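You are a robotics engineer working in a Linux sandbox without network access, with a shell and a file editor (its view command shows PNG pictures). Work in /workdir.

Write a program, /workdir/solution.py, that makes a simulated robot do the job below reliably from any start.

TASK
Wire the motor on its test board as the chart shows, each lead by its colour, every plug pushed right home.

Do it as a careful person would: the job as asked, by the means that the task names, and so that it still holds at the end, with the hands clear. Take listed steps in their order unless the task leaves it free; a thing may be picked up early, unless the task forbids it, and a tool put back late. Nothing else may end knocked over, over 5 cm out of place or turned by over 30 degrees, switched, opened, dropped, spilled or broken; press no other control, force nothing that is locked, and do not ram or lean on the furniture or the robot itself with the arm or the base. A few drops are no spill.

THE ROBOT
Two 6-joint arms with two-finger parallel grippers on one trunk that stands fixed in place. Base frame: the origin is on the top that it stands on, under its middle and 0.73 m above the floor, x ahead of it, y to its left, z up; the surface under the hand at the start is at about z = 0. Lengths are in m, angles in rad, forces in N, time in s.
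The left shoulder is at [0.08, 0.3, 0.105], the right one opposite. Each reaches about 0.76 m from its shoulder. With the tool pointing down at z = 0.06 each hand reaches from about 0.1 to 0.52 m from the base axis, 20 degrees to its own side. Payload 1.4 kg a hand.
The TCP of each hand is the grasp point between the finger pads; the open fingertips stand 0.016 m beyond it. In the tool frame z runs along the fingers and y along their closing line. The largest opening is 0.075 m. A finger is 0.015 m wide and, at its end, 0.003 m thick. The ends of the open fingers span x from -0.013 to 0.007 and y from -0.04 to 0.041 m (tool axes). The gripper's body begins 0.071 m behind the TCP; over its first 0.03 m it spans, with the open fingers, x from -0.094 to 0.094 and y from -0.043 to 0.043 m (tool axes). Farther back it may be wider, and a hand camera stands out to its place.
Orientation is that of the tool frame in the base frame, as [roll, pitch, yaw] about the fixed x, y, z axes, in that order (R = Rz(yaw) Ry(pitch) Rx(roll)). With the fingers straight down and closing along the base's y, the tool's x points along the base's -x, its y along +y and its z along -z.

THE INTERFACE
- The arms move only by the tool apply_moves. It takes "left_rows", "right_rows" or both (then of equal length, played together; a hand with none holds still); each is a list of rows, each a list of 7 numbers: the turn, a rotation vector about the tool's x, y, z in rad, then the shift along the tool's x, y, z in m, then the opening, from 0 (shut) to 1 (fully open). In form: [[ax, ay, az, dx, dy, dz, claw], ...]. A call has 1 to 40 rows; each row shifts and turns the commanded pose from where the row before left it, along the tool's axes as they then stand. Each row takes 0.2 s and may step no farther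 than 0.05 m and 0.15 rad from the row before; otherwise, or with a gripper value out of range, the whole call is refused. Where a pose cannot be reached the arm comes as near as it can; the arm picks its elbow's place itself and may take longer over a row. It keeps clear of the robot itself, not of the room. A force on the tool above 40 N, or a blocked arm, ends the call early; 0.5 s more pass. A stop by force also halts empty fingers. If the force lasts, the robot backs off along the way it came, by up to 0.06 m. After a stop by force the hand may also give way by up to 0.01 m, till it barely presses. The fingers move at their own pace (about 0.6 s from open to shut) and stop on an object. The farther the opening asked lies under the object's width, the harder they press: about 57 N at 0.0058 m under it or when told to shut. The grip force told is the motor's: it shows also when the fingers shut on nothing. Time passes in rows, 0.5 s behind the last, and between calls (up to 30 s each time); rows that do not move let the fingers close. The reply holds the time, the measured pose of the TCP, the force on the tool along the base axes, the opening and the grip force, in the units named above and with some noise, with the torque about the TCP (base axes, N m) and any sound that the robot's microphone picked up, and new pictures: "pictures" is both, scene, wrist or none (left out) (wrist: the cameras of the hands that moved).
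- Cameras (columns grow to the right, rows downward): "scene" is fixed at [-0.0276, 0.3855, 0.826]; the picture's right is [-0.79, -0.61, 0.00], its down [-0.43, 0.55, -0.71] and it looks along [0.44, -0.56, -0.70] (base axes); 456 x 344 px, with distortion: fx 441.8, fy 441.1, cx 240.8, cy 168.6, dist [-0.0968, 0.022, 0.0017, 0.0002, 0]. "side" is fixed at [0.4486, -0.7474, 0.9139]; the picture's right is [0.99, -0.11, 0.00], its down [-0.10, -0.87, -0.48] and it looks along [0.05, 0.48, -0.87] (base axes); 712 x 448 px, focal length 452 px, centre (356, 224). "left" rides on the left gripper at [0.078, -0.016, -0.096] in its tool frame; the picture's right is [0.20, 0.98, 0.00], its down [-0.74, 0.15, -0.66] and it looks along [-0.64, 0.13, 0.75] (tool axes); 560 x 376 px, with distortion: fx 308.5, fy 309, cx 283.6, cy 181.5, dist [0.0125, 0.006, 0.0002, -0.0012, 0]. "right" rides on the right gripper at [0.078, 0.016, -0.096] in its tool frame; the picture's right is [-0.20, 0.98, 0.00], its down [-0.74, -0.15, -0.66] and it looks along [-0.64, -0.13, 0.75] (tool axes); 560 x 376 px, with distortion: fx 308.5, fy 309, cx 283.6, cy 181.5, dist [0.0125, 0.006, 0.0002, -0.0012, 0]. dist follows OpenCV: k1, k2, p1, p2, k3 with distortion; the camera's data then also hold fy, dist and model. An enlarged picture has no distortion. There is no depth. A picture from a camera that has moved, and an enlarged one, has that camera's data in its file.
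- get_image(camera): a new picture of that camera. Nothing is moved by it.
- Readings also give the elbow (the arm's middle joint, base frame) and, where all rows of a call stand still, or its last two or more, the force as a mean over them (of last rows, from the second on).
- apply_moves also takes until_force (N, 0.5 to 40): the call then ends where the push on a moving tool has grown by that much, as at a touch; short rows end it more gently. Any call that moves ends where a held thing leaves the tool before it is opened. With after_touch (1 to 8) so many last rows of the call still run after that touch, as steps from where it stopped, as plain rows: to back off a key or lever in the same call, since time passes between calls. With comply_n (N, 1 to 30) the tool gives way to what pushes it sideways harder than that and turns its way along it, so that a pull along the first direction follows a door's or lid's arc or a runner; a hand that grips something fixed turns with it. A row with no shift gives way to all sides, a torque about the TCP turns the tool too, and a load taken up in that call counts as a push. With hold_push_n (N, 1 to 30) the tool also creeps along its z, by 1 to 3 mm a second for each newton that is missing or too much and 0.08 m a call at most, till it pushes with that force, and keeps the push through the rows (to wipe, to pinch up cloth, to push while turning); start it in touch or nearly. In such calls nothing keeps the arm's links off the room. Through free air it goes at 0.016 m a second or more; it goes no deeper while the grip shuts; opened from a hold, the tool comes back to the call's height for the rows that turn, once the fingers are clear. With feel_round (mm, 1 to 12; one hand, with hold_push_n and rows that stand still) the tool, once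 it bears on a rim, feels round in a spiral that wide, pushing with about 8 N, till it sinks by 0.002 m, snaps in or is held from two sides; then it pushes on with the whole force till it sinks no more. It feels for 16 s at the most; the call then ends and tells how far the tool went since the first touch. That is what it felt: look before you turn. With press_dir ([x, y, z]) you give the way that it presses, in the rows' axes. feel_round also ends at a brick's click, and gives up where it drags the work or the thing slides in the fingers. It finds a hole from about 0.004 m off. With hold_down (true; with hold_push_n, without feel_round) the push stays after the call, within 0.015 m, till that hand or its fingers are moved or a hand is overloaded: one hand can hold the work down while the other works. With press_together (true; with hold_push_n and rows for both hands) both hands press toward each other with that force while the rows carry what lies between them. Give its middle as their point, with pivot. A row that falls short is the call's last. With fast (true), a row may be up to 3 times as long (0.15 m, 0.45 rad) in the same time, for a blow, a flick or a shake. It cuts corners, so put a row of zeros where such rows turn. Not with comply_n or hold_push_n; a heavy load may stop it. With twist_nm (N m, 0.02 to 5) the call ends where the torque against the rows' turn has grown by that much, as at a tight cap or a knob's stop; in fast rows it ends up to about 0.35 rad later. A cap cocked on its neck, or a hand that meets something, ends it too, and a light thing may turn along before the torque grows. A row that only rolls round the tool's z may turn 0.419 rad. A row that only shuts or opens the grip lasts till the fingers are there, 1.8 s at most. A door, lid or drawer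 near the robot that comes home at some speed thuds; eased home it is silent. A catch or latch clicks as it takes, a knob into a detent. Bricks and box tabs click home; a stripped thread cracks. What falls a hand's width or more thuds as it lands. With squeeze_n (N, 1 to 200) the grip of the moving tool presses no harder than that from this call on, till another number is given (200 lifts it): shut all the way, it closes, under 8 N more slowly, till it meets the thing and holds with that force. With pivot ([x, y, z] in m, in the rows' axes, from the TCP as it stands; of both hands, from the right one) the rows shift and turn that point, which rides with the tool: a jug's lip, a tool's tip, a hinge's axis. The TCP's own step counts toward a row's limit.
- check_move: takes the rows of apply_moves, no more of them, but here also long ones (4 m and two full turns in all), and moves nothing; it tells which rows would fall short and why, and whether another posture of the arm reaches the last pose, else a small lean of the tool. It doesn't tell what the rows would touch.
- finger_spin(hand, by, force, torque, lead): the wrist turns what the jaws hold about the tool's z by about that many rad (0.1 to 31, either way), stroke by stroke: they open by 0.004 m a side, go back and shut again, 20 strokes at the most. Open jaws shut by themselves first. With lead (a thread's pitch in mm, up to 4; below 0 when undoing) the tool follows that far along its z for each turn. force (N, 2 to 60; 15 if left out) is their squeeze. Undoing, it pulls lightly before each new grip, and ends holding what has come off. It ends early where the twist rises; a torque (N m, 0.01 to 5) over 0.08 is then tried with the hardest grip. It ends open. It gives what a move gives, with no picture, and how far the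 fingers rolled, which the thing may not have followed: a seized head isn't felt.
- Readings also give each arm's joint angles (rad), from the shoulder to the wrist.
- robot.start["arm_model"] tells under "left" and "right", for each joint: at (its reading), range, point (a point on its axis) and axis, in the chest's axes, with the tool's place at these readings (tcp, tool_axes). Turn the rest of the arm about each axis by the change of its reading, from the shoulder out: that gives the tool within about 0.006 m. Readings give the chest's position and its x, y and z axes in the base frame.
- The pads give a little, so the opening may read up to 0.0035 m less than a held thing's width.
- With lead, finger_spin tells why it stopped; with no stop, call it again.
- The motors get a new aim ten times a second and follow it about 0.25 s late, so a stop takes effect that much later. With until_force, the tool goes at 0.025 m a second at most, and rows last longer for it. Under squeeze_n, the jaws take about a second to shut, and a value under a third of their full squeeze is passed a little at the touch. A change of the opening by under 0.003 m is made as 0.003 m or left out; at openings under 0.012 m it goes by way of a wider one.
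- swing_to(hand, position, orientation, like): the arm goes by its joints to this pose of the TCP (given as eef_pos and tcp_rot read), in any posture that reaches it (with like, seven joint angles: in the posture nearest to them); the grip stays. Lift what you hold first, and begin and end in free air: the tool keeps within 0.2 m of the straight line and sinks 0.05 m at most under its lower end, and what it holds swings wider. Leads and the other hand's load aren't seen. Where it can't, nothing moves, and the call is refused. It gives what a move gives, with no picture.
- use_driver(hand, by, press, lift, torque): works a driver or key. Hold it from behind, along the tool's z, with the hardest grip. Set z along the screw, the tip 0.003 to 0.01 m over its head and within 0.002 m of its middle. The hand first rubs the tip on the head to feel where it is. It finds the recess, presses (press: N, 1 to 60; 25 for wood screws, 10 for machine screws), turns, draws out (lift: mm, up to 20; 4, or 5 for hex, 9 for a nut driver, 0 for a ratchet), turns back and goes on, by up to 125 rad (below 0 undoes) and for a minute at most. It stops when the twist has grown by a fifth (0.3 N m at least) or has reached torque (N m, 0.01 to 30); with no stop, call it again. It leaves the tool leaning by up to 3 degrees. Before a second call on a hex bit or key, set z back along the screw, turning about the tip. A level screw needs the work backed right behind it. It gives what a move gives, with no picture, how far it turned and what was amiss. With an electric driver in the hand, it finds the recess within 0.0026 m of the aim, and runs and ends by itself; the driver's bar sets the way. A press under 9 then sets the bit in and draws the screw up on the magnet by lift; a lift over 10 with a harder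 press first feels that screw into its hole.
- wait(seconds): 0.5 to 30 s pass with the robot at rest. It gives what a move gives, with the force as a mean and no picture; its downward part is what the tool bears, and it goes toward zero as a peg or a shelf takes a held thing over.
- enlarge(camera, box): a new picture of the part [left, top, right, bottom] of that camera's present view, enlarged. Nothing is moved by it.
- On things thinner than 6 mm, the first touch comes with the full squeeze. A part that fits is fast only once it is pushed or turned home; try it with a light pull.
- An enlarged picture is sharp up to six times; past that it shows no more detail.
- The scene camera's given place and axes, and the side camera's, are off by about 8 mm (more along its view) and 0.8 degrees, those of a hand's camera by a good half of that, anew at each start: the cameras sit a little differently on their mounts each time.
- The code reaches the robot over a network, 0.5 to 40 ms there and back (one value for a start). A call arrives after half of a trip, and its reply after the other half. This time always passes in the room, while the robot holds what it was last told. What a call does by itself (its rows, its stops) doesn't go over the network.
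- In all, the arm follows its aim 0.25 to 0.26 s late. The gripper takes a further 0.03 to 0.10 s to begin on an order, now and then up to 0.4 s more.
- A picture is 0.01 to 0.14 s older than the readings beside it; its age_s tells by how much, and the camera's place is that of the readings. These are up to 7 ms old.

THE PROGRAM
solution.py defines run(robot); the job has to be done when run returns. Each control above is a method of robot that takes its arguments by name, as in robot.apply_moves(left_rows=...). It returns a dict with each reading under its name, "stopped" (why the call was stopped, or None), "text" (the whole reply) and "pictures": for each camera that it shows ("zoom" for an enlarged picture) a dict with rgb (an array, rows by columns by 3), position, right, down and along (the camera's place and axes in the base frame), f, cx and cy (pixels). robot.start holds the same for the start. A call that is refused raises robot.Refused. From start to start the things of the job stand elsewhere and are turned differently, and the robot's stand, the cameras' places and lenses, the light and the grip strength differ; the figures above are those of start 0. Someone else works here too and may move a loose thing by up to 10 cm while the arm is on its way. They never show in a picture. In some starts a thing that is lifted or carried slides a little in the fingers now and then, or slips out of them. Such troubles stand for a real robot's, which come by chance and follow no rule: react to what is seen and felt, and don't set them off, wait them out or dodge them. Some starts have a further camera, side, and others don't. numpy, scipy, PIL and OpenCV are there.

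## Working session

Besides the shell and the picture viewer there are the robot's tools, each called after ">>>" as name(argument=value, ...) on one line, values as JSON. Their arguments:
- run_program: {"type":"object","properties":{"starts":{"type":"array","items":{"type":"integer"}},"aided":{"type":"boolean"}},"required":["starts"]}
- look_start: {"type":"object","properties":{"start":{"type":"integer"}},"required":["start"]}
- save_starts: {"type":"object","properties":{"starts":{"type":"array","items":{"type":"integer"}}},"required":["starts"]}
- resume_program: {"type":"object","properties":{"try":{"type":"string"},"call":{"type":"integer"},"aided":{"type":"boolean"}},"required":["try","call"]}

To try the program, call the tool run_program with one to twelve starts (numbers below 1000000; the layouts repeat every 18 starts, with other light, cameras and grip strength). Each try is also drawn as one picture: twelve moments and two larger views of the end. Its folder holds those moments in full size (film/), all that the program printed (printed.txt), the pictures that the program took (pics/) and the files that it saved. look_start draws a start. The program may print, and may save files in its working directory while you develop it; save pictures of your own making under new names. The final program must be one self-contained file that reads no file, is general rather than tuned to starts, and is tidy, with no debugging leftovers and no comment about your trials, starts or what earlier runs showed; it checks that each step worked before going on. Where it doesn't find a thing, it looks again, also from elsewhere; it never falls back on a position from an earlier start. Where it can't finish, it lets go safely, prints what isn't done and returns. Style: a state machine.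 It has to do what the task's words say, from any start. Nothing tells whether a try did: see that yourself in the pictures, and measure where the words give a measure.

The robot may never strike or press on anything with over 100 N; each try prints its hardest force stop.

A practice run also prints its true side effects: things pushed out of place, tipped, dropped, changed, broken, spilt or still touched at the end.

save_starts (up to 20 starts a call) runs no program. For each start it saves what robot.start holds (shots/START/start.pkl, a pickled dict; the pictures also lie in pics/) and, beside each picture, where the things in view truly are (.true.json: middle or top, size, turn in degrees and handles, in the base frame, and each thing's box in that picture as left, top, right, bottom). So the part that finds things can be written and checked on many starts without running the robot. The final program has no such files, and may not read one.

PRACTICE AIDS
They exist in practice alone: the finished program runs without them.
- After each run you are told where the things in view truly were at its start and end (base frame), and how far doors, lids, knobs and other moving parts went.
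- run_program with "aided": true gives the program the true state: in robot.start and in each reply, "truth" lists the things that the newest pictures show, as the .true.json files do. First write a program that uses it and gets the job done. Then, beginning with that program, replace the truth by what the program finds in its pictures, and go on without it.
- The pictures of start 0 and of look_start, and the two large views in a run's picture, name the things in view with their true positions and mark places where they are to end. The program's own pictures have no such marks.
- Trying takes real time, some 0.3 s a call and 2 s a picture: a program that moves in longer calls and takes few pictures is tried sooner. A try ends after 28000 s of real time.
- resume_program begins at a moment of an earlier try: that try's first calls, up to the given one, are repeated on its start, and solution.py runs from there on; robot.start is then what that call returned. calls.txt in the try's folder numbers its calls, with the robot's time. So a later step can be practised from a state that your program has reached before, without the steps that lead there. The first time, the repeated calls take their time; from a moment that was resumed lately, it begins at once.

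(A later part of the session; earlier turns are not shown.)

```bash
cd /workdir; sed -n 1,400p s/i_job.py
```

```text
# ------------------------------------------------------------------ the job
HOIST, TRAILING, PROUD, SURE, ROUND, ROUNDS = .54, .23, .0015, 1.48, 8, 3
IN_HAND = np.array([.012, 0, .022])


class Job:
    """The state machine. Each state is a method that returns the next one, or raises Trouble."""

    def __init__(self, robot):
        self.robot = robot
        self.arms = [Arm(robot, hand) for hand in ('left', 'right')]
        self.arm = self.worker = self.B = self.C = self.wiring = self.held = self.anchor = self.landed = None
        self.calibrated, self.views, self.seated, self.eyes = [], [], {}, []
        self.loose, self.tries = {colour: [] for colour in COLOURS}, dict.fromkeys(COLOURS, 0)
        self.paid_out, self.jammed = {colour: [] for colour in COLOURS}, {name: [] for name in SOCKETS}
        self.looks, self.presses = dict.fromkeys(SOCKETS, 0), dict.fromkeys(SOCKETS, 0)
        self.setbacks, self.socket, self.proud, self.shaken = 0, None, set(), False
        self.fixtures = [post(np.eye(4), (.02, 0), .032, 1.), post(np.eye(4), (.02, 0), .05, .03)]
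        self.fixtures += [cube(picture['position'], .07) for name, picture in robot.start['pictures'].items() if name in ('scene', 'side')]

    # ---- what stands in the room
    def other(self):
        return self.arms[self.arm is self.arms[0]]

    def standing(self):
        return [post(self.B, SOCKETS[name], BODY_RADIUS, .09) for name in self.seated if name != self.socket]

    def cables(self, height=.16):
        """Where the cables of the seated plugs may be; the loop of a whole lead falls toward the motor."""
        zones = []
        for colour in COLOURS:
            ends = np.array([SOCKETS[name] for name in self.seated if self.seated[name] == colour])
            if len(ends):
                (x0, y0), (x1, y1) = ends.min(0), ends.max(0)
                zones.append(solid(self.B, (x0, x1, y0, .07 if len(ends) > 1 else y1), height, rounding=.008))
        return np.reshape(zones, (-1, 16))

    def solids(self, cables=0., arm=None):
        """All that the moving arm must keep clear of, with the cables up to a height; or the `arm`, once the other has made way."""
        other = self.arms[(arm or self.arm) is self.arms[0]]
        chart = [solid(self.B, (-.28, .28, .125, .45), .28)] if self.C is None else chart_solids(self.C)
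        limbs = [] if other is self.arm else [cube(ball[:3], ball[3]) for ball in other.balls(other.q, FULL_GAP)[0][::-2]]
        return np.array([*self.fixtures, post(np.eye(4), other.base, BASE_RADIUS, BASE_TOP), *board_solids(self.B), *chart, *limbs,
                         *self.standing(), *(self.cables(cables) if cables else [])])

    def clutter(self):
        """The solids together with the loose plugs."""
        return np.array([*self.solids(), *(plug_solid(plug) for plugs in self.loose.values() for plug in plugs)])

    def hole(self, name):
        return ap(self.B, [*SOCKETS[name], TOP])

    def farness(self, name):
        """How far a socket lies toward the end of the board that is away from the working arm, where plugs are best reared."""
        return -np.sign(ap(inv(self.B), self.worker.base)[0]) * SOCKETS[name][0]

    def ends(self, colour):
        return sorted(self.wiring[colour], key=self.farness, reverse=True)

    def leads(self):
        """The leads in their turn: those at the far end last, and at each end the back row first, where no loop is in the way yet."""
        return sorted(self.wiring, key=lambda colour: (sum(map(self.farness, self.wiring[colour])) > 0,
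                                                       -sum(SOCKETS[name][1] for name in self.wiring[colour])))

    def plugging(self, arm, held, name):
        return plan_plugging(arm, held, self.hole(name), self.solids(arm=arm), self.cables(), self.jammed[name])

    def best_hold(self, *names):
        """The arm and the hold on a plug that suit these sockets best."""
        def cost(arm, angle):
            costs = [sum(self.plugging(arm, held_plug(angle + slip), name)[0] for name in names) for slip in rad([0, -2, 4, 8])]
            return (costs[0] + np.minimum(costs[1:], 5 * len(names)).sum()) / 4 + 3 * abs(angle - WORK_ANGLE) + 2 * (arm is not self.worker)

        options = [(cost(arm, angle), arm, angle) for arm in self.arms for angle in rad(np.arange(-1, 48, 5))]
        least, arm, angle = min(options, key=lambda option: option[0])
        P('  hold', names, arm.hand, round(deg(angle)), round(least, 2))  #D
        if least == np.inf:
            raise Trouble(f'no hand reaches {" and ".join(names)}')
        return arm, held_plug(angle)

    # ---- moving
    def travel(self, q, floor=.02, pace=1., rest=3):
        """Go to joint angles by a clear way. A plug whose lead is fast at its other end stays within the cable's reach."""
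        if q is None:
            raise Trouble('a place is out of reach')
        arm, leash = self.arm, (self.anchor, LEAD_REACH) if self.held and self.anchor is not None else None
        arm.follow(arm.route(q, self.solids(.14), floor=floor, leash=leash), pace=pace, rest=rest)

    def swing_over(self, goal):
        """Carry a plug over the fast end of its lead in a wide arc, so that the cable is drawn out of the board's gaps and lifted."""
        arm, start = self.arm, self.arm.T[:3, 3]
        if self.anchor is None or np.linalg.norm((goal - start)[:2]) < .16:
            return
        if not self.upright:
            start = self.anchor + (LEAD_REACH - .01) * unit((start - self.anchor) * [1, 1, 0])
        for t in (0, .15, .4, .7):
            stops = (self.over(start + t * (goal - start), height) for height in np.arange(.38, .09, -.02))
            q = next((q for q in stops if q is not None and np.linalg.norm(arm.pose(q)[:3, 3] - self.anchor) < LEAD_REACH - .008 * (t == 0)), None)
            if q is not None and arm.room(q, self.solids(.14)) > .01:
                self.travel(q, pace=.7, rest=0)

    def come_over(self, T):
        """Go above the pose T, as high over the cables as the arm can reach."""
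        out = unit((T[:3, 3] - self.arm.base) * [1, 1, 0])
        poses = [shifted(T, height * UP + away * out) for height in (.085, .06, .04, .02) for away in (0, .02, -.02)]
        self.travel(next((q for q in map(self.arm.reach, poses) if q is not None), None), floor=.04, pace=.7)

    def shift(self, by, pace=.5, rest=3):
        self.arm.follow(self.arm.line(shifted(self.arm.T, by)), pace=pace, rest=rest)

    def over(self, at, height):
        """Joint angles that have the hand over a place, leaning no more than it must."""
        out = (at - self.arm.base) * [1, 1, 0]
        at = self.arm.base + unit(out) * np.clip(np.linalg.norm(out), .2 + .2 * height, .62 - .2 * height) + height * UP
        return self.arm.lean(frame(attitude(bearing(-out), 0), at))

    def hold(self, plug):
        self.held = plug
        self.arm.load = np.zeros((0, 4)) if plug is None else plug_balls(plug)

    def grips(self):
        return self.arm.gap == 0 and .008 < self.arm.span < .0135

    def let_go(self):
        self.arm.grip(OPEN_TO_PASS)
        self.hold(None)
        self.shift(.05 * unit(3 * UP - self.arm.T[:3, 2]))

    def park(self):
        q = np.array([self.arm.q[0], -.55, .35, 1., 0, 0])
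        self.travel(q, rest=0)
        self.travel(np.r_[np.sign(self.arm.base[1]) * .6, q[1:]])

    def use(self, arm):
        """Make this the moving arm, after the other one has been put out of its way."""
        if arm is not self.arm:
            self.arm = self.arms[arm is self.arms[0]]
            self.park()
            self.arm = arm
        if arm not in self.calibrated:
            self.calibrate()

    # ---- seeing
    def screens(self):
        return board_solids(self.B) + chart_solids(self.C)

    def face(self, sight):
        """Bring the hand's camera where it has the best sight, from elsewhere than lately; tells whether that could be done."""
        self.arm.gap = .015
        q = sight.vantage(self.arm, self.solids(.16), self.eyes)
        if q is not None:
            self.eyes.append(ap(self.arm.pose(q), self.arm.mount[:3, 3]))
            self.travel(q, floor=.06)
        return q is not None

    def calibrate(self):
        """Look at the board from many sides, and learn from that how the arm's readings err."""
        arm, start, rng, sights, views = self.arm, self.B, np.random.default_rng(0), [], []
        arm.gap = FULL_GAP
        while len(sights) < 8:
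            if len(views) > 24:
                raise Trouble('the board is not seen well enough')
            solids, wary, options = self.solids(.16), len(sights) < 2, []
            for _ in range(600):
                target = ap(self.B, [rng.uniform(-.1, .12), rng.uniform(-.1, -.03), TOP])
                q = arm.reach(camera_pose(arm, target, bearing(arm.base - target) + rng.uniform(-1.7, 1.7), rng.uniform(0, .7),
                                          rng.uniform(.28 if wary else .19, .42)), .1)
                if q is not None and arm.room(q, solids, floor=.08) > (.03 if wary else .02):
                    novelty = min([np.linalg.norm((q - read) * [2, 1, 1, 1, 2, 1]) for read, _ in views] + [9])
                    options.append((novelty - .4 * np.linalg.norm(q - arm.q), q))
            if not options:
                raise Trouble('no place to look at the board from')
            arm.follow(arm.route(max(options, key=lambda option: option[0])[1], solids, .03 if wary else .015, .06), rest=4)
            view = arm.look()
            views.append((arm.read, view))
            CB = match_discs(view, inv(view.T) @ self.B, .06 if len(sights) < 3 else .025)
            if CB is not None:
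                CB, covariance, rims = fit_edges(view, CB, .01)
                if (rims > .6).sum() >= 3:
                    sights.append((arm.read, view, CB, covariance))
                    self.B, misfit, tips = calibrate(arm, sights, start, .002 if self.calibrated else .015)
        P('cal', arm.hand, len(views), round(misfit, 2), tips, deg(arm.offset), self.B[:2, 3], deg(bearing(self.B[:, 0])))  #D
        for read, view in views:
            view.T = arm.pose(read + arm.error(read + arm.offset)) @ arm.mount
            self.views.append(view)
        if self.calibrated:
            self.B = start
        self.calibrated.append(arm)

    def survey(self):
        """Bring the places of the loose plugs up to date from a new picture; returns those of the lead in work that it shows."""
        view, seen = self.arm.look(), {}
        supports, screens = np.array(board_solids(self.B)), np.array(chart_solids(self.C)[:1] + self.standing())
        for colour, known in self.loose.items():
            count = 2 - list(self.seated.values()).count(colour)
            seen[colour] = [plug for plug in find_loose(view, colour, supports, screens) if plug.score > 1.2][:count] if count else []
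            hidden = [plug for plug in known if np.isnan(view.sample(view.pixels(plug.at(np.array([[0, MIDDLE]]))))).any()
                      and all(np.linalg.norm(plug.tip - other.tip) > .015 for other in seen[colour])]
            self.loose[colour] = (seen[colour] + hidden)[:count]
        import sys; keep(sys._getframe(1).f_code.co_name.replace('refine', 'near'), self, loose={c: [(p.tip, p.axis, p.score) for p in ps] for c, ps in seen.items()})  #D
        return seen[self.colour]

    def refine(self, within):
        """Find the plug that is to be picked again, now from close by and `within` a distance of its place; None if it is not seen."""
        def moved(plug):
            return np.linalg.norm(plug.at(MIDDLE) - self.plug.at(MIDDLE))

        plug = min((plug for plug in self.survey() if moved(plug) < within), key=moved, default=None)
        rough = plug or self.plug
        fit = fit_loose(self.arm.look(ap(inv(self.arm.T), rough.at(.027)), .11), rough)
        P('  lying', plug is not None, (rough.at(MIDDLE) - self.plug.at(MIDDLE)) * 1000, round(deg(wrap(bearing(rough.axis) - bearing(self.plug.axis)))), round(rough.score, 2), 'fit', (fit.at(MIDDLE) - rough.at(MIDDLE)) * 1000, deg([wrap(bearing(fit.axis) - bearing(rough.axis)), fit.axis[2]]), round(fit.score, 2))  #D
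        keep('lying', self, rough=(rough.tip, rough.axis), fit=(fit.tip, fit.axis))  #D
        return fit if fit.score > .45 and np.linalg.norm(fit.at(MIDDLE) - rough.at(MIDDLE)) < .025 else plug

    def look_in_hand(self):
        if not self.grips():
            raise Trouble('the plug is gone from the fingers')
        return self.arm.look(IN_HAND, .1)

    def measure_held(self, *views):
        """Find the plug between the fingers; the views since it last moved there count together."""
        mount = self.arm.mount
        plug = find_held(views, mount, self.colour, self.held, rad(np.arange(-15, 26, 5)))
        P('  held', plug.tip * 1000, deg([grip_angle(plug), plug.axis[1]]), round(plug.score, 2)); keep('held', self, held=(plug.tip, plug.axis), before=(self.held.tip, self.held.axis), views=[slim(v) for v in views[:-1]])  #D
        joint = self.held_views and find_held([*self.held_views[:2], *views], mount, self.colour, self.held, [])
        if joint: P('  joint', joint.tip * 1000, deg([grip_angle(joint), joint.axis[1]]), round(joint.score, 2))  #D
        if joint and joint.score > plug.score - .08:
            plug, self.held_views = joint, [*self.held_views, *views]
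        else:
            self.held_views = list(views)
        if plug.score < .6:
            raise Trouble('the plug in the hand is not seen')
        self.hold(plug)
        if grip_angle(plug) > STEEPEST_GRIP:
            raise Trouble('the plug lies across the fingers')

    def board_here(self, least=.9):
        """The board's pose as the hand's camera has it now, and how much of each socket's rim is seen."""
        view = self.arm.look()
        CB, _, rims = fit_edges(view, inv(view.T) @ self.B, .004)
        if (rims > .6).sum() < 2:
            moved = match_discs(view, inv(view.T) @ self.B, .02)
            if moved is not None:
                CB, _, rims = max((CB, _, rims), fit_edges(view, moved, .004), key=lambda fit: fit[2].sum())
        keep('board', self, CB=CB)  #D
        if rims[rims > .25].sum() < least:
            raise Trouble('the sockets are not seen')
        P('  board', (ap(view.T @ CB, [*SOCKETS[self.socket or 'E'], TOP]) - self.hole(self.socket or 'E')) * 1000, deg(logr((view.T @ CB @ inv(self.B))[:3, :3])), ' '.join(f'{r * 10:.0f}' for r in rims))  #D
        return view.T @ CB, dict(zip(SOCKETS, rims))

    def standing_out(self, board, name):
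        """How far the plug in a socket stands out of it; None if that is not to be seen from here."""
        home = Plug(ap(board, [*SOCKETS[name], TOP - PIN_LENGTH]), -board[:3, 2])
        at = ap(inv(self.arm.T), home.at(MIDDLE))
        if not self.arm.sees(at):
            return None
        out, score = fit_standing(self.arm.look(at), self.seated[name], home)
        P('  out', name, round(out * 1000, 1), round(score, 2)); keep('seated', self, home=(home.tip, home.axis), fit=(home.at(out), home.axis), name=name)  #D
        return out if score > .45 else None

    # ---- the states: getting ready
    def find_board(self):
        cameras = [name for name in ('scene', 'side') if name in self.robot.start['pictures']]
        camera = cameras[self.setbacks % len(cameras)]
        self.B = search_board(View(self.robot.get_image(camera=camera)['pictures'][camera]))[1]
        self.worker = min(self.arms, key=lambda arm: np.linalg.norm(arm.base - self.B[:3, 3]))
        self.use(self.worker)
        return self.read_chart

    def read_chart(self):
        """Find the chart in the pictures taken so far, and look at it till its lines are plain."""
        self.C, views = search_chart(self.views, self.B)[1], []
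        for _ in range(6):
            face = self.C @ CHART_FACE
            self.face(Sight(ap(face, grid(-.18, .19, .08, .25, .04, .01).reshape(-1, 3)), board_solids(self.B), .36, 0, face[:3, 2]))
            views.append(self.arm.look())
            score, self.C = search_chart(self.views + views, self.B)
            self.wiring = read_chart(views[-3:], self.C) or read_chart(self.views + views, self.C)
            P('chart', round(score, 2), ap(self.C, [0, .0965, 0]), deg(bearing(self.C[:, 0])), self.wiring, read_chart(views, self.C) is not None)  #D
            REC.append(dict(tag='chart', views=[slim(v) for v in views], B=self.B))  #D
            if self.wiring:
                self.setbacks = 0
                return self.choose
        raise Trouble('the chart is not read')

    def locate(self):
        """See whether the board still stands where it did."""
        self.shaken = False
        self.use(self.worker)
        for slack in (.025, .05, .08):
            self.face(Sight(ap(self.B, HOLES), self.screens(), .3))
            view = self.arm.look()
            guesses = [inv(view.T) @ self.B, match_discs(view, inv(view.T) @ self.B, slack)]
            CB, _, rims = max((fit_edges(view, CB, .01) for CB in guesses if CB is not None), key=lambda fit: fit[2].sum())
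            B = view.T @ CB
            P('  located', (B - self.B)[:3, 3] * 1000, round(deg(bearing((inv(self.B) @ B)[:, 0])), 1), ' '.join(f'{r * 10:.0f}' for r in rims))  #D
            if (rims > .6).sum() >= 4:
                if np.abs(ap(B, HOLES) - ap(self.B, HOLES))[:, :2].max() > .008:
                    self.B = flat(*B[:2, 3], bearing(B[:, 0]))
                break
        return self.choose

    def take_up(self, colour, socket):
        if socket != self.socket:
            self.setbacks, self.eyes, self.failed = 0, [], []
        self.colour, self.socket = colour, socket
        self.anchor = next((self.hole(name) + .04 * UP for name in self.seated if self.seated[name] == colour and name != socket), None)

    def choose(self):
        """Take up the next thing to be done; a lead that has had many tries waits till the others have had theirs."""
        if self.shaken:
            return self.locate
        for name, colour in self.seated.items():
            if name not in self.wiring[colour] and self.tries[colour] < ROUND * ROUNDS:
                self.tries[colour] += 1
                self.take_up(colour, name)
                return self.move_over
            if name in self.proud and self.presses[name] < 3:
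                self.presses[name] += 1
                self.take_up(colour, name)
                return self.reseat
        todo = [(colour, name) for colour in self.leads() for name in self.ends(colour)
                if name not in self.seated and self.tries[colour] < ROUND * ROUNDS - 1]
        if not todo:
            return self.inspect
        self.take_up(*min(todo, key=lambda item: self.tries[item[0]] // ROUND))
        self.tries[self.colour] += 1
        return self.seek

    # ---- the states: fetching a plug
    def seek(self):
        """Look for a loose plug of the lead, each time where it is the most likely to lie and has not been looked for."""
        self.use(self.worker)
        spots = ap(self.B, grid(-.45, .55, -.3, .3, .025, .12).reshape(-1, 3))
        spots = spots if self.anchor is None else spots[np.linalg.norm((spots - self.anchor)[:, :2], axis=1) < LEAD_REACH + .06]
        sight = Sight(cast(spots, -UP + 0 * spots, np.array(board_solids(self.B))) + .01 * UP, self.screens(), .27)
        for plug in self.loose[self.colour]:
            sight.weights += 40 * np.exp(-(np.linalg.norm(sight.spots - plug.at(MIDDLE), axis=1) / .08) ** 2)
        doubtful = []
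        for _ in range(12):
            seen = self.face(sight) and self.survey()
            sight.weights *= 1 - ramp(sight.quality(self.arm, self.arm.T), 0, .4) * .9
            if seen and seen[0].score < SURE and all(np.linalg.norm(seen[0].tip - plug.tip) > .02 for plug in doubtful):
                seen = self.face(Sight(seen[0].at(np.array([0, .03, .06])) + .004 * UP, self.screens(), .18)) and self.survey()
                doubtful += seen[:1] if seen else []
            if seen and seen[0].score > SURE:
                return self.plan
        if not doubtful:
            raise Trouble(f'no loose {self.colour} plug is seen')
        self.loose[self.colour] = [max(doubtful, key=lambda plug: plug.score)]
        return self.plan

    def beside(self, plug):
        """How far it is from the place where a plug is gripped to the nearest other loose plug's axis, and which way."""
        def moved(other):
            return np.linalg.norm((other.at(MIDDLE) - plug.at(MIDDLE))[:2])

        own = min((other for other in self.loose[self.colour] if moved(other) < .025), key=moved, default=plug)
        others = [other.at(np.linspace(0, .055, 23)) for plugs in self.loose.values() for other in plugs if other is not own]
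        step = min((np.reshape(others, (-1, 3)) - own.at(GRIP_BACK)) * [1, 1, 0], key=np.linalg.norm, default=np.ones(3))
        return np.linalg.norm(step), unit(step)

    def plan(self):
        """Settle which plug is taken, by which arm and how."""
        options = []
        for arm in (self.worker, self.other()):
            for plug in self.loose[self.colour]:
                grasp, cost = plan_grasp(arm, plug, self.solids(arm=arm), self.failed)
                cost += np.interp(self.beside(plug)[0], [.012, .028], [40, 0]) + np.interp(plug.score, [1.2, 1.5], [60, 0])
                options += [(cost + 110 * (arm is not self.worker), arm, plug, grasp)] if grasp else []
            if any(option[0] < 130 for option in options):
                break
        if all(option[0] > 320 for option in options):
            raise Trouble(f'the {self.colour} plug is out of reach')
        _, arm, self.plug, self.grasp = min(options, key=lambda option: option[0])
        P('  plan', arm.hand, ap(inv(self.B), self.plug.at(MIDDLE)), round(deg(bearing(self.B[:3, :3].T @ self.plug.axis))), round(self.plug.score, 2), self.grasp.way, deg([self.grasp.skew, self.grasp.roll, self.grasp.tilt]), round(_))  #D
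        self.use(arm)
        return self.approach

    def approach(self):
        """Go over the plug, till a look from there finds it where it was thought to be."""
        arm = self.arm
        for _ in range(3):
            T = self.grasp.pose(self.plug)
            arm.gap = OPEN_TO_LOOK
            stops = (arm.lean(shifted(T, -back * T[:3, 2])) for back in (.065, .045, .03))
            self.travel(next((q for q in stops if q is not None), None))
            plug = self.refine(.13)
            grasp = plug and plan_grasp(arm, plug, self.solids(), self.failed)[0]
            if not grasp:
                break
            self.plug, self.grasp = plug, grasp
            change = inv(T) @ grasp.pose(plug)
            if np.linalg.norm(change[:3, 3]) < .02 and np.linalg.norm(logr(change[:3, :3])) < rad(25):
                return self.pick
        raise Trouble('the plug is not where it was')

    def pick(self):
```

```bash
cd /workdir; sed -n 400,801p s/i_job.py
```

```text
    def pick(self):
        """Grip the lying plug. A finger is aimed between it and a close neighbour, and pushes that aside if it comes down on it."""
        arm, grasp = self.arm, self.grasp
        T = grasp.pose(self.plug)
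        arm.follow(arm.line(shifted(T, -.028 * T[:3, 2])), pace=.6, rest=3)
        plug = self.refine(.015) or self.plug
        T, (apart, toward) = grasp.pose(plug), self.beside(plug)
        arm.gap, across = grasp.gap - np.clip(.031 - apart, 0, .008), unit(T[:3, 1] * [1, 1, 0])
        T = shifted(T, -across * (across @ toward) * np.interp(apart, [.012, .023], [.0055, 0]))
        arm.settle(shifted(T, -.014 * T[:3, 2]), GRIP_POINT, .0015, upright=.5)
        arm.follow(arm.line(shifted(T, -.002 * UP), step=.005), push=-2 * UP, pace=.3)
        P('  gap', round(arm.gap, 3), arm.miss(T, GRIP_POINT, 0)[:3] * 1000, round(apart, 3), round((arm.lowest() - plug.at(GRIP_BACK)[2]) * 1000, 1))  #D
        self.failed.append(T)
        if arm.lowest() > plug.at(GRIP_BACK)[2]:
            arm.grip(arm.gap + .02)
            self.shift(.035 * UP)
            raise Trouble('the fingers do not get down to the plug')
        arm.grip(0)
        lying = plug.moved(inv(arm.T))
        P('  grip', arm.span, lying.at(GRIP_BACK) * 1000, round(deg(grip_angle(lying))))  #D
        self.shift(.035 * UP)
        film(self); arm.look(np.array([0, 0, .01]), .12); keep('picked', self)  #D
        if not self.grips():
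            raise Trouble('the grip missed the plug')
        self.hold(held_plug(grip_angle(lying), np.clip((lying.tip - GRIP_POINT) @ lying.axis, .03, .044)))
        self.plug, self.upright, self.landed, self.failed = plug, False, None, []
        self.loose[self.colour] = [other for other in self.loose[self.colour] if np.linalg.norm(other.tip - plug.tip) > .01][:self.anchor is None]
        return self.rear

    def side(self, at):
        """The end of the board, as the sign of its x, that a place is nearer to."""
        return np.sign(ap(inv(self.B), at)[0])

    def landing(self, hole):
        """Where to set a hanging plug down, so that it trails to a free place in good reach, and to a new one if it has had to be redone."""
        self.loose[self.colour] = []
        spots, base = ap(self.B, [self.landed, 1, 1] * grid(.3, .39, -.18, .11, .02, 0).reshape(-1, 3)), self.arm.base
        clutter, lines = self.clutter(), unit(spots - hole)
        ends = hole + TRAILING * lines
        cost = np.maximum(np.linalg.norm(spots - base, axis=1) - .48, 0) + 3 * np.maximum(.24 - np.linalg.norm(ends - base, axis=1), 0)
        cost += .04 * (lines * unit(ends - base)).sum(1) + sum(.15 * np.exp(-(np.linalg.norm(ends - old, axis=1) / .05) ** 2) for old in self.paid_out[self.colour])
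        return spots[(cost - np.minimum(distances(clutter, spots), .1) / 2 - np.minimum(distances(clutter, ends), .08)).argmin()]

    def hoist(self):
        """Lift the lead till it hangs free of the others, and pay it out on the bare table at the end of the board where it is to land."""
        arm, hole = self.arm, self.hole(self.socket) * [1, 1, 0]
        for height in (.15, .3, .42, HOIST):
            self.travel(self.over(self.plug.at(.09), height), pace=.5, rest=0)
        arm.send([], rest=6)
        film(self)  #D
        spot = self.landing(hole)
        line = unit(spot - hole)
        self.travel(self.over(spot, HOIST), pace=.4, rest=5)
        for along, height in ((0, .4), (0, .33), (.05, .29), (.12, .24), (.17, .18)):
            self.travel(self.over(spot - along * line, height), pace=.4, rest=0)
        self.plug = Plug(hole + (TRAILING + MIDDLE) * line, line)
        self.loose[self.colour] = [self.plug]
        self.paid_out[self.colour].append(self.plug.at(MIDDLE))
        P('  spot', ap(inv(self.B), spot)); film(self)  #D
        return self.hover if self.upright else self.rear

    def lay(self):
        """Put the plug down where the working arm can take it well."""
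        arm, clutter, way, options = self.arm, self.clutter(), np.sign(grip_angle(self.held)), []
        home = ap(self.B, [.25 * self.side(arm.T[:3, 3]), -.02, 0]) if self.anchor is None else self.anchor
        for at in ap(self.B, grid(-.33, .34, -.24, .1, .03, BODY_RADIUS).reshape(-1, 3)):
            cost = np.linalg.norm(at - home) + 3 * max(.075 - distances(clutter, at[None])[0], 0) + max(ap(inv(self.B), at)[1], 0)
            cost += np.interp(np.linalg.norm(at - self.worker.base), [.15, .27, .38, .6], [.3, 0, 0, .3]) + .3 * np.linalg.norm(at - arm.T[:3, 3])
            for turn in rad([0, -30, 30, -60, 60, -80, 80]):
                axis = heading(bearing(self.worker.base - at) + turn)
                bent = 0 if self.anchor is None else abs(wrap(bearing(axis) - bearing(at - self.anchor)))
                options.append((cost + .03 * abs(turn) + .08 * bent, Plug(at + MIDDLE * axis, axis)))
        for _, plug in sorted(options, key=lambda option: option[0]):
            for tilt in sorted(range(0, 36, 5), key=lambda tilt: abs(grip_angle(self.held) - way * np.pi / 2 - rad(tilt))):
                pitch = grip_angle(self.held) - way * np.pi / 2 - rad(tilt)
                T = shifted(Grasp(way, 0, 0, tilt).pose(plug), (.002 + abs(np.sin(pitch)) * (GRIP_BACK if way * pitch < 0 else .018)) * UP)
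                q = arm.reach(T)
                if q is not None and arm.room(q, self.solids(), OPEN_TO_PASS, -.02, False) > .005:
                    self.swing_over(T[:3, 3])
                    self.travel(arm.lean(shifted(T, .04 * UP)), pace=.6, rest=0)
                    arm.follow(arm.line(T), pace=.4)
                    self.loose[self.colour].insert(0, plug)
                    self.let_go()
                    P('  laid', ap(inv(self.B), plug.at(MIDDLE)), tilt); film(self)  #D
                    return self.choose
        raise Trouble('no place to lay the plug')

    def rear(self):
        """Turn the plug between the lightly shut fingers, with its tip against the wall of a block."""
        arm, held = self.arm, self.held
        if arm is not self.worker or not self.grasp.square or self.grasp.way < 0:
            return self.lay
        best, hold = self.best_hold(self.socket)
        angle = min(grip_angle(hold), WORK_ANGLE) if best is arm else WORK_ANGLE
        rearing = plan_rearing(arm, held, angle, self.B, self.solids(), self.cables(), self.anchor)
        if not rearing:
            return self.lay
        if self.anchor is None and self.landed is None and self.side(rearing.spot) != self.side(arm.T[:3, 3]):
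            self.landed = self.side(rearing.spot)
            return self.hoist
        lean, tilt, toward = rearing.lean, rearing.tilt, rearing.toward
        P('  site', ap(inv(self.B), rearing.spot), round(deg(bearing(self.B[:3, :3].T @ toward))), deg([lean, tilt]))  #D
        T = rearing.pose(lean, tilt)
        self.swing_over(rearing.spot)
        self.travel(arm.lean(shifted(T, .03 * UP - .016 * toward)), floor=.01, pace=.7, rest=0)
        arm.follow(arm.line(shifted(T, .002 * UP - .01 * toward)), pace=.5)
        if arm.settle(shifted(T, -.01 * toward), held.tip, .002, tries=3) > .02:
            raise Trouble('the hand is held back')
        arm.follow(arm.line(T, step=.004), push=2.5 * toward, point=held.tip, pace=.3)
        rearing.spot = rearing.spot - toward * (arm.miss(T, GRIP_POINT, 0)[:3] @ toward)
        P('  wall', (arm.miss(T, GRIP_POINT, 0)[:3] @ np.c_[toward, UP] * 1000).round(1)); arm.look(IN_HAND, .12); keep('wall', self)  #D
        arm.grip(0, 1)
        push = 3.3
        trace = []  #D
        for _ in range(14):
            if lean < rad(45):
                tilt += np.clip(rearing.last_tilt - tilt, -rad(7), rad(7))
            aim = arm.lean(rearing.pose(max(lean - rad(12), UPRIGHT_ANGLE), tilt), GRIP_POINT)
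            if aim is None:
                break
            arm.follow([aim], push=push * toward, point=GRIP_POINT, pace=.3)
            before, lean = lean, np.arcsin(np.clip((rearing.spot - ap(arm.T, GRIP_POINT)) @ toward / rearing.length, -1, 1))
            trace.append(f'{push:.1f}:{deg(lean):.0f}+{deg(np.arcsin(arm.T[:3, 2] @ -toward)):.0f}/{(ap(arm.T, GRIP_POINT)[2] - rearing.length * np.cos(lean)) * 1000:.0f}')  #D
            if lean + tilt < angle + rad(4):
                break
            push = np.clip(push + np.interp(before - lean, rad([2, 6, 14]), [.7, 0, -1.]), 1.5, 3 / np.cos(min(lean, rad(65))))
        P('  arc', *trace)  #D
        arm.grip(0)
        self.hold(held_plug(angle))
        self.shift(.01 * UP - .03 * toward)
        self.held_views, first = [], self.look_in_hand()
        self.shift(.03 * UP)
        self.measure_held(first, self.look_in_hand())
        if not .028 < (self.held.tip - GRIP_POINT) @ self.held.axis < .047:
            raise Trouble('the plug is not held by its body')
        self.upright = True
        if self.anchor is None and self.landed != self.side(self.hole(self.socket)):
            self.landed = self.side(self.hole(self.socket))
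            return self.hoist
        return self.hover

    # ---- the states: plugging it in
    def hover(self):
        arm, hole = self.arm, self.hole(self.socket)
        cost, self.bearing = self.plugging(arm, self.held, self.socket)
        P('  plugging', arm.hand, round(cost, 2), self.bearing and round(deg(wrap(self.bearing - bearing(arm.base - hole)))))  #D
        if self.bearing is None:
            return self.relay
        self.swing_over(hole)
        self.come_over(plugging_pose(self.held, hole, UP, self.bearing))
        first, angle = self.look_in_hand(), grip_angle(self.held)
        arm.follow(arm.line(plugging_pose(self.held, hole + .015 * UP, UP, self.bearing), self.held.tip), pace=.5, rest=3)
        self.measure_held(first, self.look_in_hand())
        self.misses = 0
        return self.aim if abs(grip_angle(self.held) - angle) < rad(6) else self.hover

    def relay(self):
        """The plug is held too much askew for its socket: set it into a spare one, where it can be gripped anew."""
        arm, hold = self.best_hold(self.socket)
        costs = {name: self.plugging(self.arm, self.held, name)[0] + self.plugging(arm, hold, name)[0] +
                 10 * np.linalg.norm(self.hole(name) - self.hole(self.socket))
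                 for name in SOCKETS if name not in self.seated and name not in self.wiring[self.colour]}
        if min(costs.values(), default=np.inf) == np.inf:
            raise Trouble('the plug is held askew')
        self.socket = min(costs, key=costs.get)
        return self.hover

    def aim(self):
        arm, board = self.arm, self.board_here()[0]
        self.mouth, self.up = ap(board, [*SOCKETS[self.socket], TOP]), board[:3, 2]
        aside = .0013 * heading(2.4 * self.misses) * (self.misses > 1)
        self.goal = plugging_pose(self.held, self.mouth + aside, self.up, self.bearing)
        arm.follow(arm.line(shifted(self.goal, .005 * self.up), self.held.tip, .004), pace=.3)
        miss = arm.settle(shifted(self.goal, .0025 * self.up), self.held.tip, .0008, upright=.3)
        P('  aimed', round(miss * 1000, 1), self.off())  #D
        return self.enter

    def off(self):  #D
        return (self.arm.miss(self.goal, self.held.tip, 57.3) * [1000, 1000, 1000, 1, 1, 1]).round(1)  #D

    def bear(self, force, rock=0.):
        """Push the held plug along its socket; tells whether it was heard to snap in."""
        return 'snap' in self.arm.push(self.held.tip, -force * self.up, rock)

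    def depth(self):
        return (self.mouth - ap(self.arm.T, self.held.tip)) @ self.up

    def enter(self):
        """Set the pin in lightly. If it stands on the rim instead, learn from that touch where its tip is."""
        arm, sunk = self.arm, shifted(self.goal, -.004 * self.up)
        arm.follow(arm.line(sunk, self.held.tip, .003), pace=.2)
        trace = [self.off()[:3]]  #D
        for _ in range(3):
            if self.depth() < .0025:
                arm.settle(sunk, self.held.tip, .0005, upright=.3, tries=1)
                trace.append(self.off()[:3])  #D
        self.bear(5)
        trace.append(self.off()[:3])  #D
        if .0025 < self.depth() < .0065:
            self.bear(8, .02)
        P('  entry', *trace, 'N', self.off())  #D
        if self.depth() > .0065:
            return self.press
        self.misses += 1
        self.bear(1.5)
        first, board = self.look_in_hand(), inv(arm.T) @ self.board_here()[0]
        self.shift(.015 * self.up, .3)
        self.measure_held(first, self.look_in_hand())
        mouth, up, eye = ap(board, [*SOCKETS[self.socket], TOP]), board[:3, 2], arm.mount[:3, 3]
        tip = eye + (self.held.tip - eye) * ((mouth - eye) @ up) / ((self.held.tip - eye) @ up)
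        P('  MISS', (self.held.tip - mouth) * 1000, (tip - mouth) * 1000)  #D
        if self.misses > 5:
            raise Trouble('the pin does not find the socket')
        if np.linalg.norm(tip - self.held.tip) < .003 and np.linalg.norm(tip - mouth) > .002:
            self.hold(Plug(tip, self.held.axis))
        return self.aim

    def press(self):
        """Push harder by steps, rocking the plug if it sticks, till one step after the snap or till the robot ends the push."""
        snapped = False
        trace = []  #D
        try:
            for force, rock in ((9, 0), (11.5, 0), (14, 0), (16.5, 0), (18, .025), (20, .04), (23, .04), (26, .05)):
                before, snapped = snapped, self.bear(force, rock * (not snapped)) or snapped
                trace.append(f'{force}:{self.off()[2]}/{self.arm.reply[self.arm.hand + "_contact_force"][2]}' + '*' * snapped)  #D
                if before:
                    break
        except Stopped:
            P('  STOPPED')  #D
            snapped = self.depth() > .0065
        P('  press', *trace, self.off())  #D
        self.bear(2)
        if not snapped: self.arm.look(IN_HAND, .1); keep('wall', self)  #D
        if snapped or self.socket in self.seated:
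            return self.release
        self.withdraw()
        self.jammed[self.socket].append(self.bearing)
        if len(self.jammed[self.socket]) % 4 == 0:
            raise Trouble('the plug does not snap in')
        self.held_views = []
        return self.hover

    def release(self):
        name = self.socket
        if name not in self.seated:
            self.seated[name] = self.colour
            self.loose[self.colour] = self.loose[self.colour][:self.anchor is None]
        self.looks[name] = 0
        self.proud.discard(name)
        self.let_go()
        self.judge(name, *self.board_here(0))
        film(self)  #D
        self.shift(.05 * UP, rest=0)
        return self.choose

    # ---- the states: checking and putting right
    def judge(self, name, board, rims):
        """Take note of a plug that stands proud or is gone; tells whether the picture shows how things are."""
        out = self.standing_out(board, name)
        if out is None and rims[name] > .85:
            del self.seated[name]
        elif out is not None and out > PROUD:
            self.proud.add(name)
        return out is not None or name not in self.seated

    def inspect(self):
        """Look the plugs over once more, since a dragged cable may have lifted one."""
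        names = [name for name in SOCKETS if name in self.seated and self.looks[name] < 3]
        if not names:
            return self.finish
        self.use(self.worker)
        self.socket = None
        names = [name for name in names if np.linalg.norm(self.hole(name) - self.hole(names[0])) < .095]
        for name in names:
            self.looks[name] += 1
        self.face(Sight(np.array([self.hole(name) + .015 * UP for name in names]), self.screens(), .19, .8))
        sight = self.board_here(0)
        for name in names:
            if self.judge(name, *sight):
                self.looks[name] = 3
        return self.choose

    def regrip(self, back, *later):
        """Take hold of the plug that stands in the socket, so far `back` from its tip and in a way that suits the `later` sockets too."""
        name = self.socket
        arm, held = self.best_hold(name, *later)
        held = held_plug(grip_angle(held), back)
        self.use(arm)
        self.bearing, arm.gap = self.plugging(arm, held, name)[1], OPEN_TO_PASS + .004
        if self.bearing is None:
            raise Trouble('the other arm is in the way')
        T = plugging_pose(held, self.hole(name), UP, self.bearing)
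        self.come_over(T)
        arm.follow(arm.line(shifted(T, .025 * UP)), pace=.5, rest=3)
        board = self.board_here(0)[0]
        out = self.standing_out(board, name)
        self.mouth, self.up = ap(board, [*SOCKETS[name], TOP]), board[:3, 2]
        self.goal = plugging_pose(held, self.mouth, self.up, self.bearing)
        T = shifted(self.goal, ((out or 0) - PIN_LENGTH) * self.up)
        arm.follow(arm.line(T), pace=.4)
        arm.settle(T, GRIP_POINT, .0015, tries=4)
        arm.grip(0)
        P('  regripped', arm.span, (arm.miss(T, GRIP_POINT, 57.3) * [1000, 1000, 1000, 1, 1, 1]).round(1)); film(self)  #D
        if not self.grips():
            if out is None:
                del self.seated[name]
            raise Trouble('the grip missed the plug')
        self.held_views, self.upright = [], True
        self.hold(held)

    def reseat(self):
        self.regrip(GRIP_BACK)
        return self.press

    def move_over(self):
        """Take a plug out of the spare socket, to put it into its own."""
        name = next(name for name in self.ends(self.colour) if name not in self.seated)
        self.regrip(DEEP_GRIP, name)
        self.withdraw()
        self.socket = name
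        return self.hover

    def withdraw(self):
        """Pull the held plug, harder by steps, till its pin is clear of the socket."""
        for force in range(3, 25, 2):
            self.bear(-force, .03 * (force > 12))
            P('  pull', force, self.off(), self.arm.span)  #D
            if self.depth() < .002:
                break
        clear = self.depth() < .002 and self.grips()
        self.bear(0)
        if not clear:
            self.seated[self.socket] = self.colour
            self.proud.add(self.socket)
            raise Trouble('the plug is not drawn')
        self.seated.pop(self.socket, None)
        self.arm.follow(self.arm.line(shifted(self.goal, .015 * self.up), self.held.tip), pace=.4, rest=0)
        self.shift(.06 * UP, rest=0)

    def unplug(self):
        """Draw the lead's first plug again, so that the lead can be paid out afresh."""
        self.socket = next(name for name in self.seated if self.seated[name] == self.colour)
        self.regrip(DEEP_GRIP)
        self.withdraw()
        self.anchor, self.landed, self.setbacks = None, self.side(self.mouth), 0
        self.plug = self.held.moved(self.arm.T)
        return self.hoist

    def drop(self):
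        self.let_go()
        if self.socket in self.seated:
            self.judge(self.socket, *self.board_here(0))
        return self.choose

    def finish(self):
        if self.arm is not None:
            self.park()
        film(self, .3)  #D
        return None

    def recover(self, state, why):
        """The state that follows when one has had trouble."""
        self.setbacks += 1
        if state == self.finish:
            return None
        if self.wiring is None:
            return self.find_board if self.setbacks < 3 else self.finish
        self.shaken |= state in (self.rear, self.hover, self.aim, self.enter, self.reseat, self.move_over, self.unplug)
        self.shaken |= isinstance(why, Stopped) and state != self.locate
        if self.held and self.grips() and self.socket not in self.seated and state not in (self.lay, self.drop):
            return self.lay
        if self.arm.gap == 0:
            return self.drop
        if self.anchor is not None and state in (self.seek, self.plan, self.approach, self.pick) and self.setbacks % 3 == 0:
            return self.unplug
        return self.choose

    def report(self):
        if self.wiring is None:
            print('Not done: the board or the chart was not made out, so nothing is wired.')
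        for colour, names in (self.wiring or {}).items():
            for name in names:
                if self.seated.get(name) != colour:
                    print(f'Not done: the {colour} lead is not plugged into {name}.')
                elif name in self.proud:
                    print(f'Not done: the {colour} plug in {name} is not right home.')


def run(robot):
    job = Job(robot)
    state = job.find_board
    while state:
        P(state.__name__, getattr(job, 'colour', ''), getattr(job, 'socket', ''), 'call', robot.calls)  #D
        try:
            state = state()
        except Exception as why:
            P('TROUBLE', why if isinstance(why, Trouble) else traceback.format_exc()); film(job)  #D
            TROUBLES.append(why)  #D
            if len(TROUBLES) > STOP: return  #D
            state = job.recover(state, why)
        if robot.calls > LIMIT: return  #D
    job.report()
```

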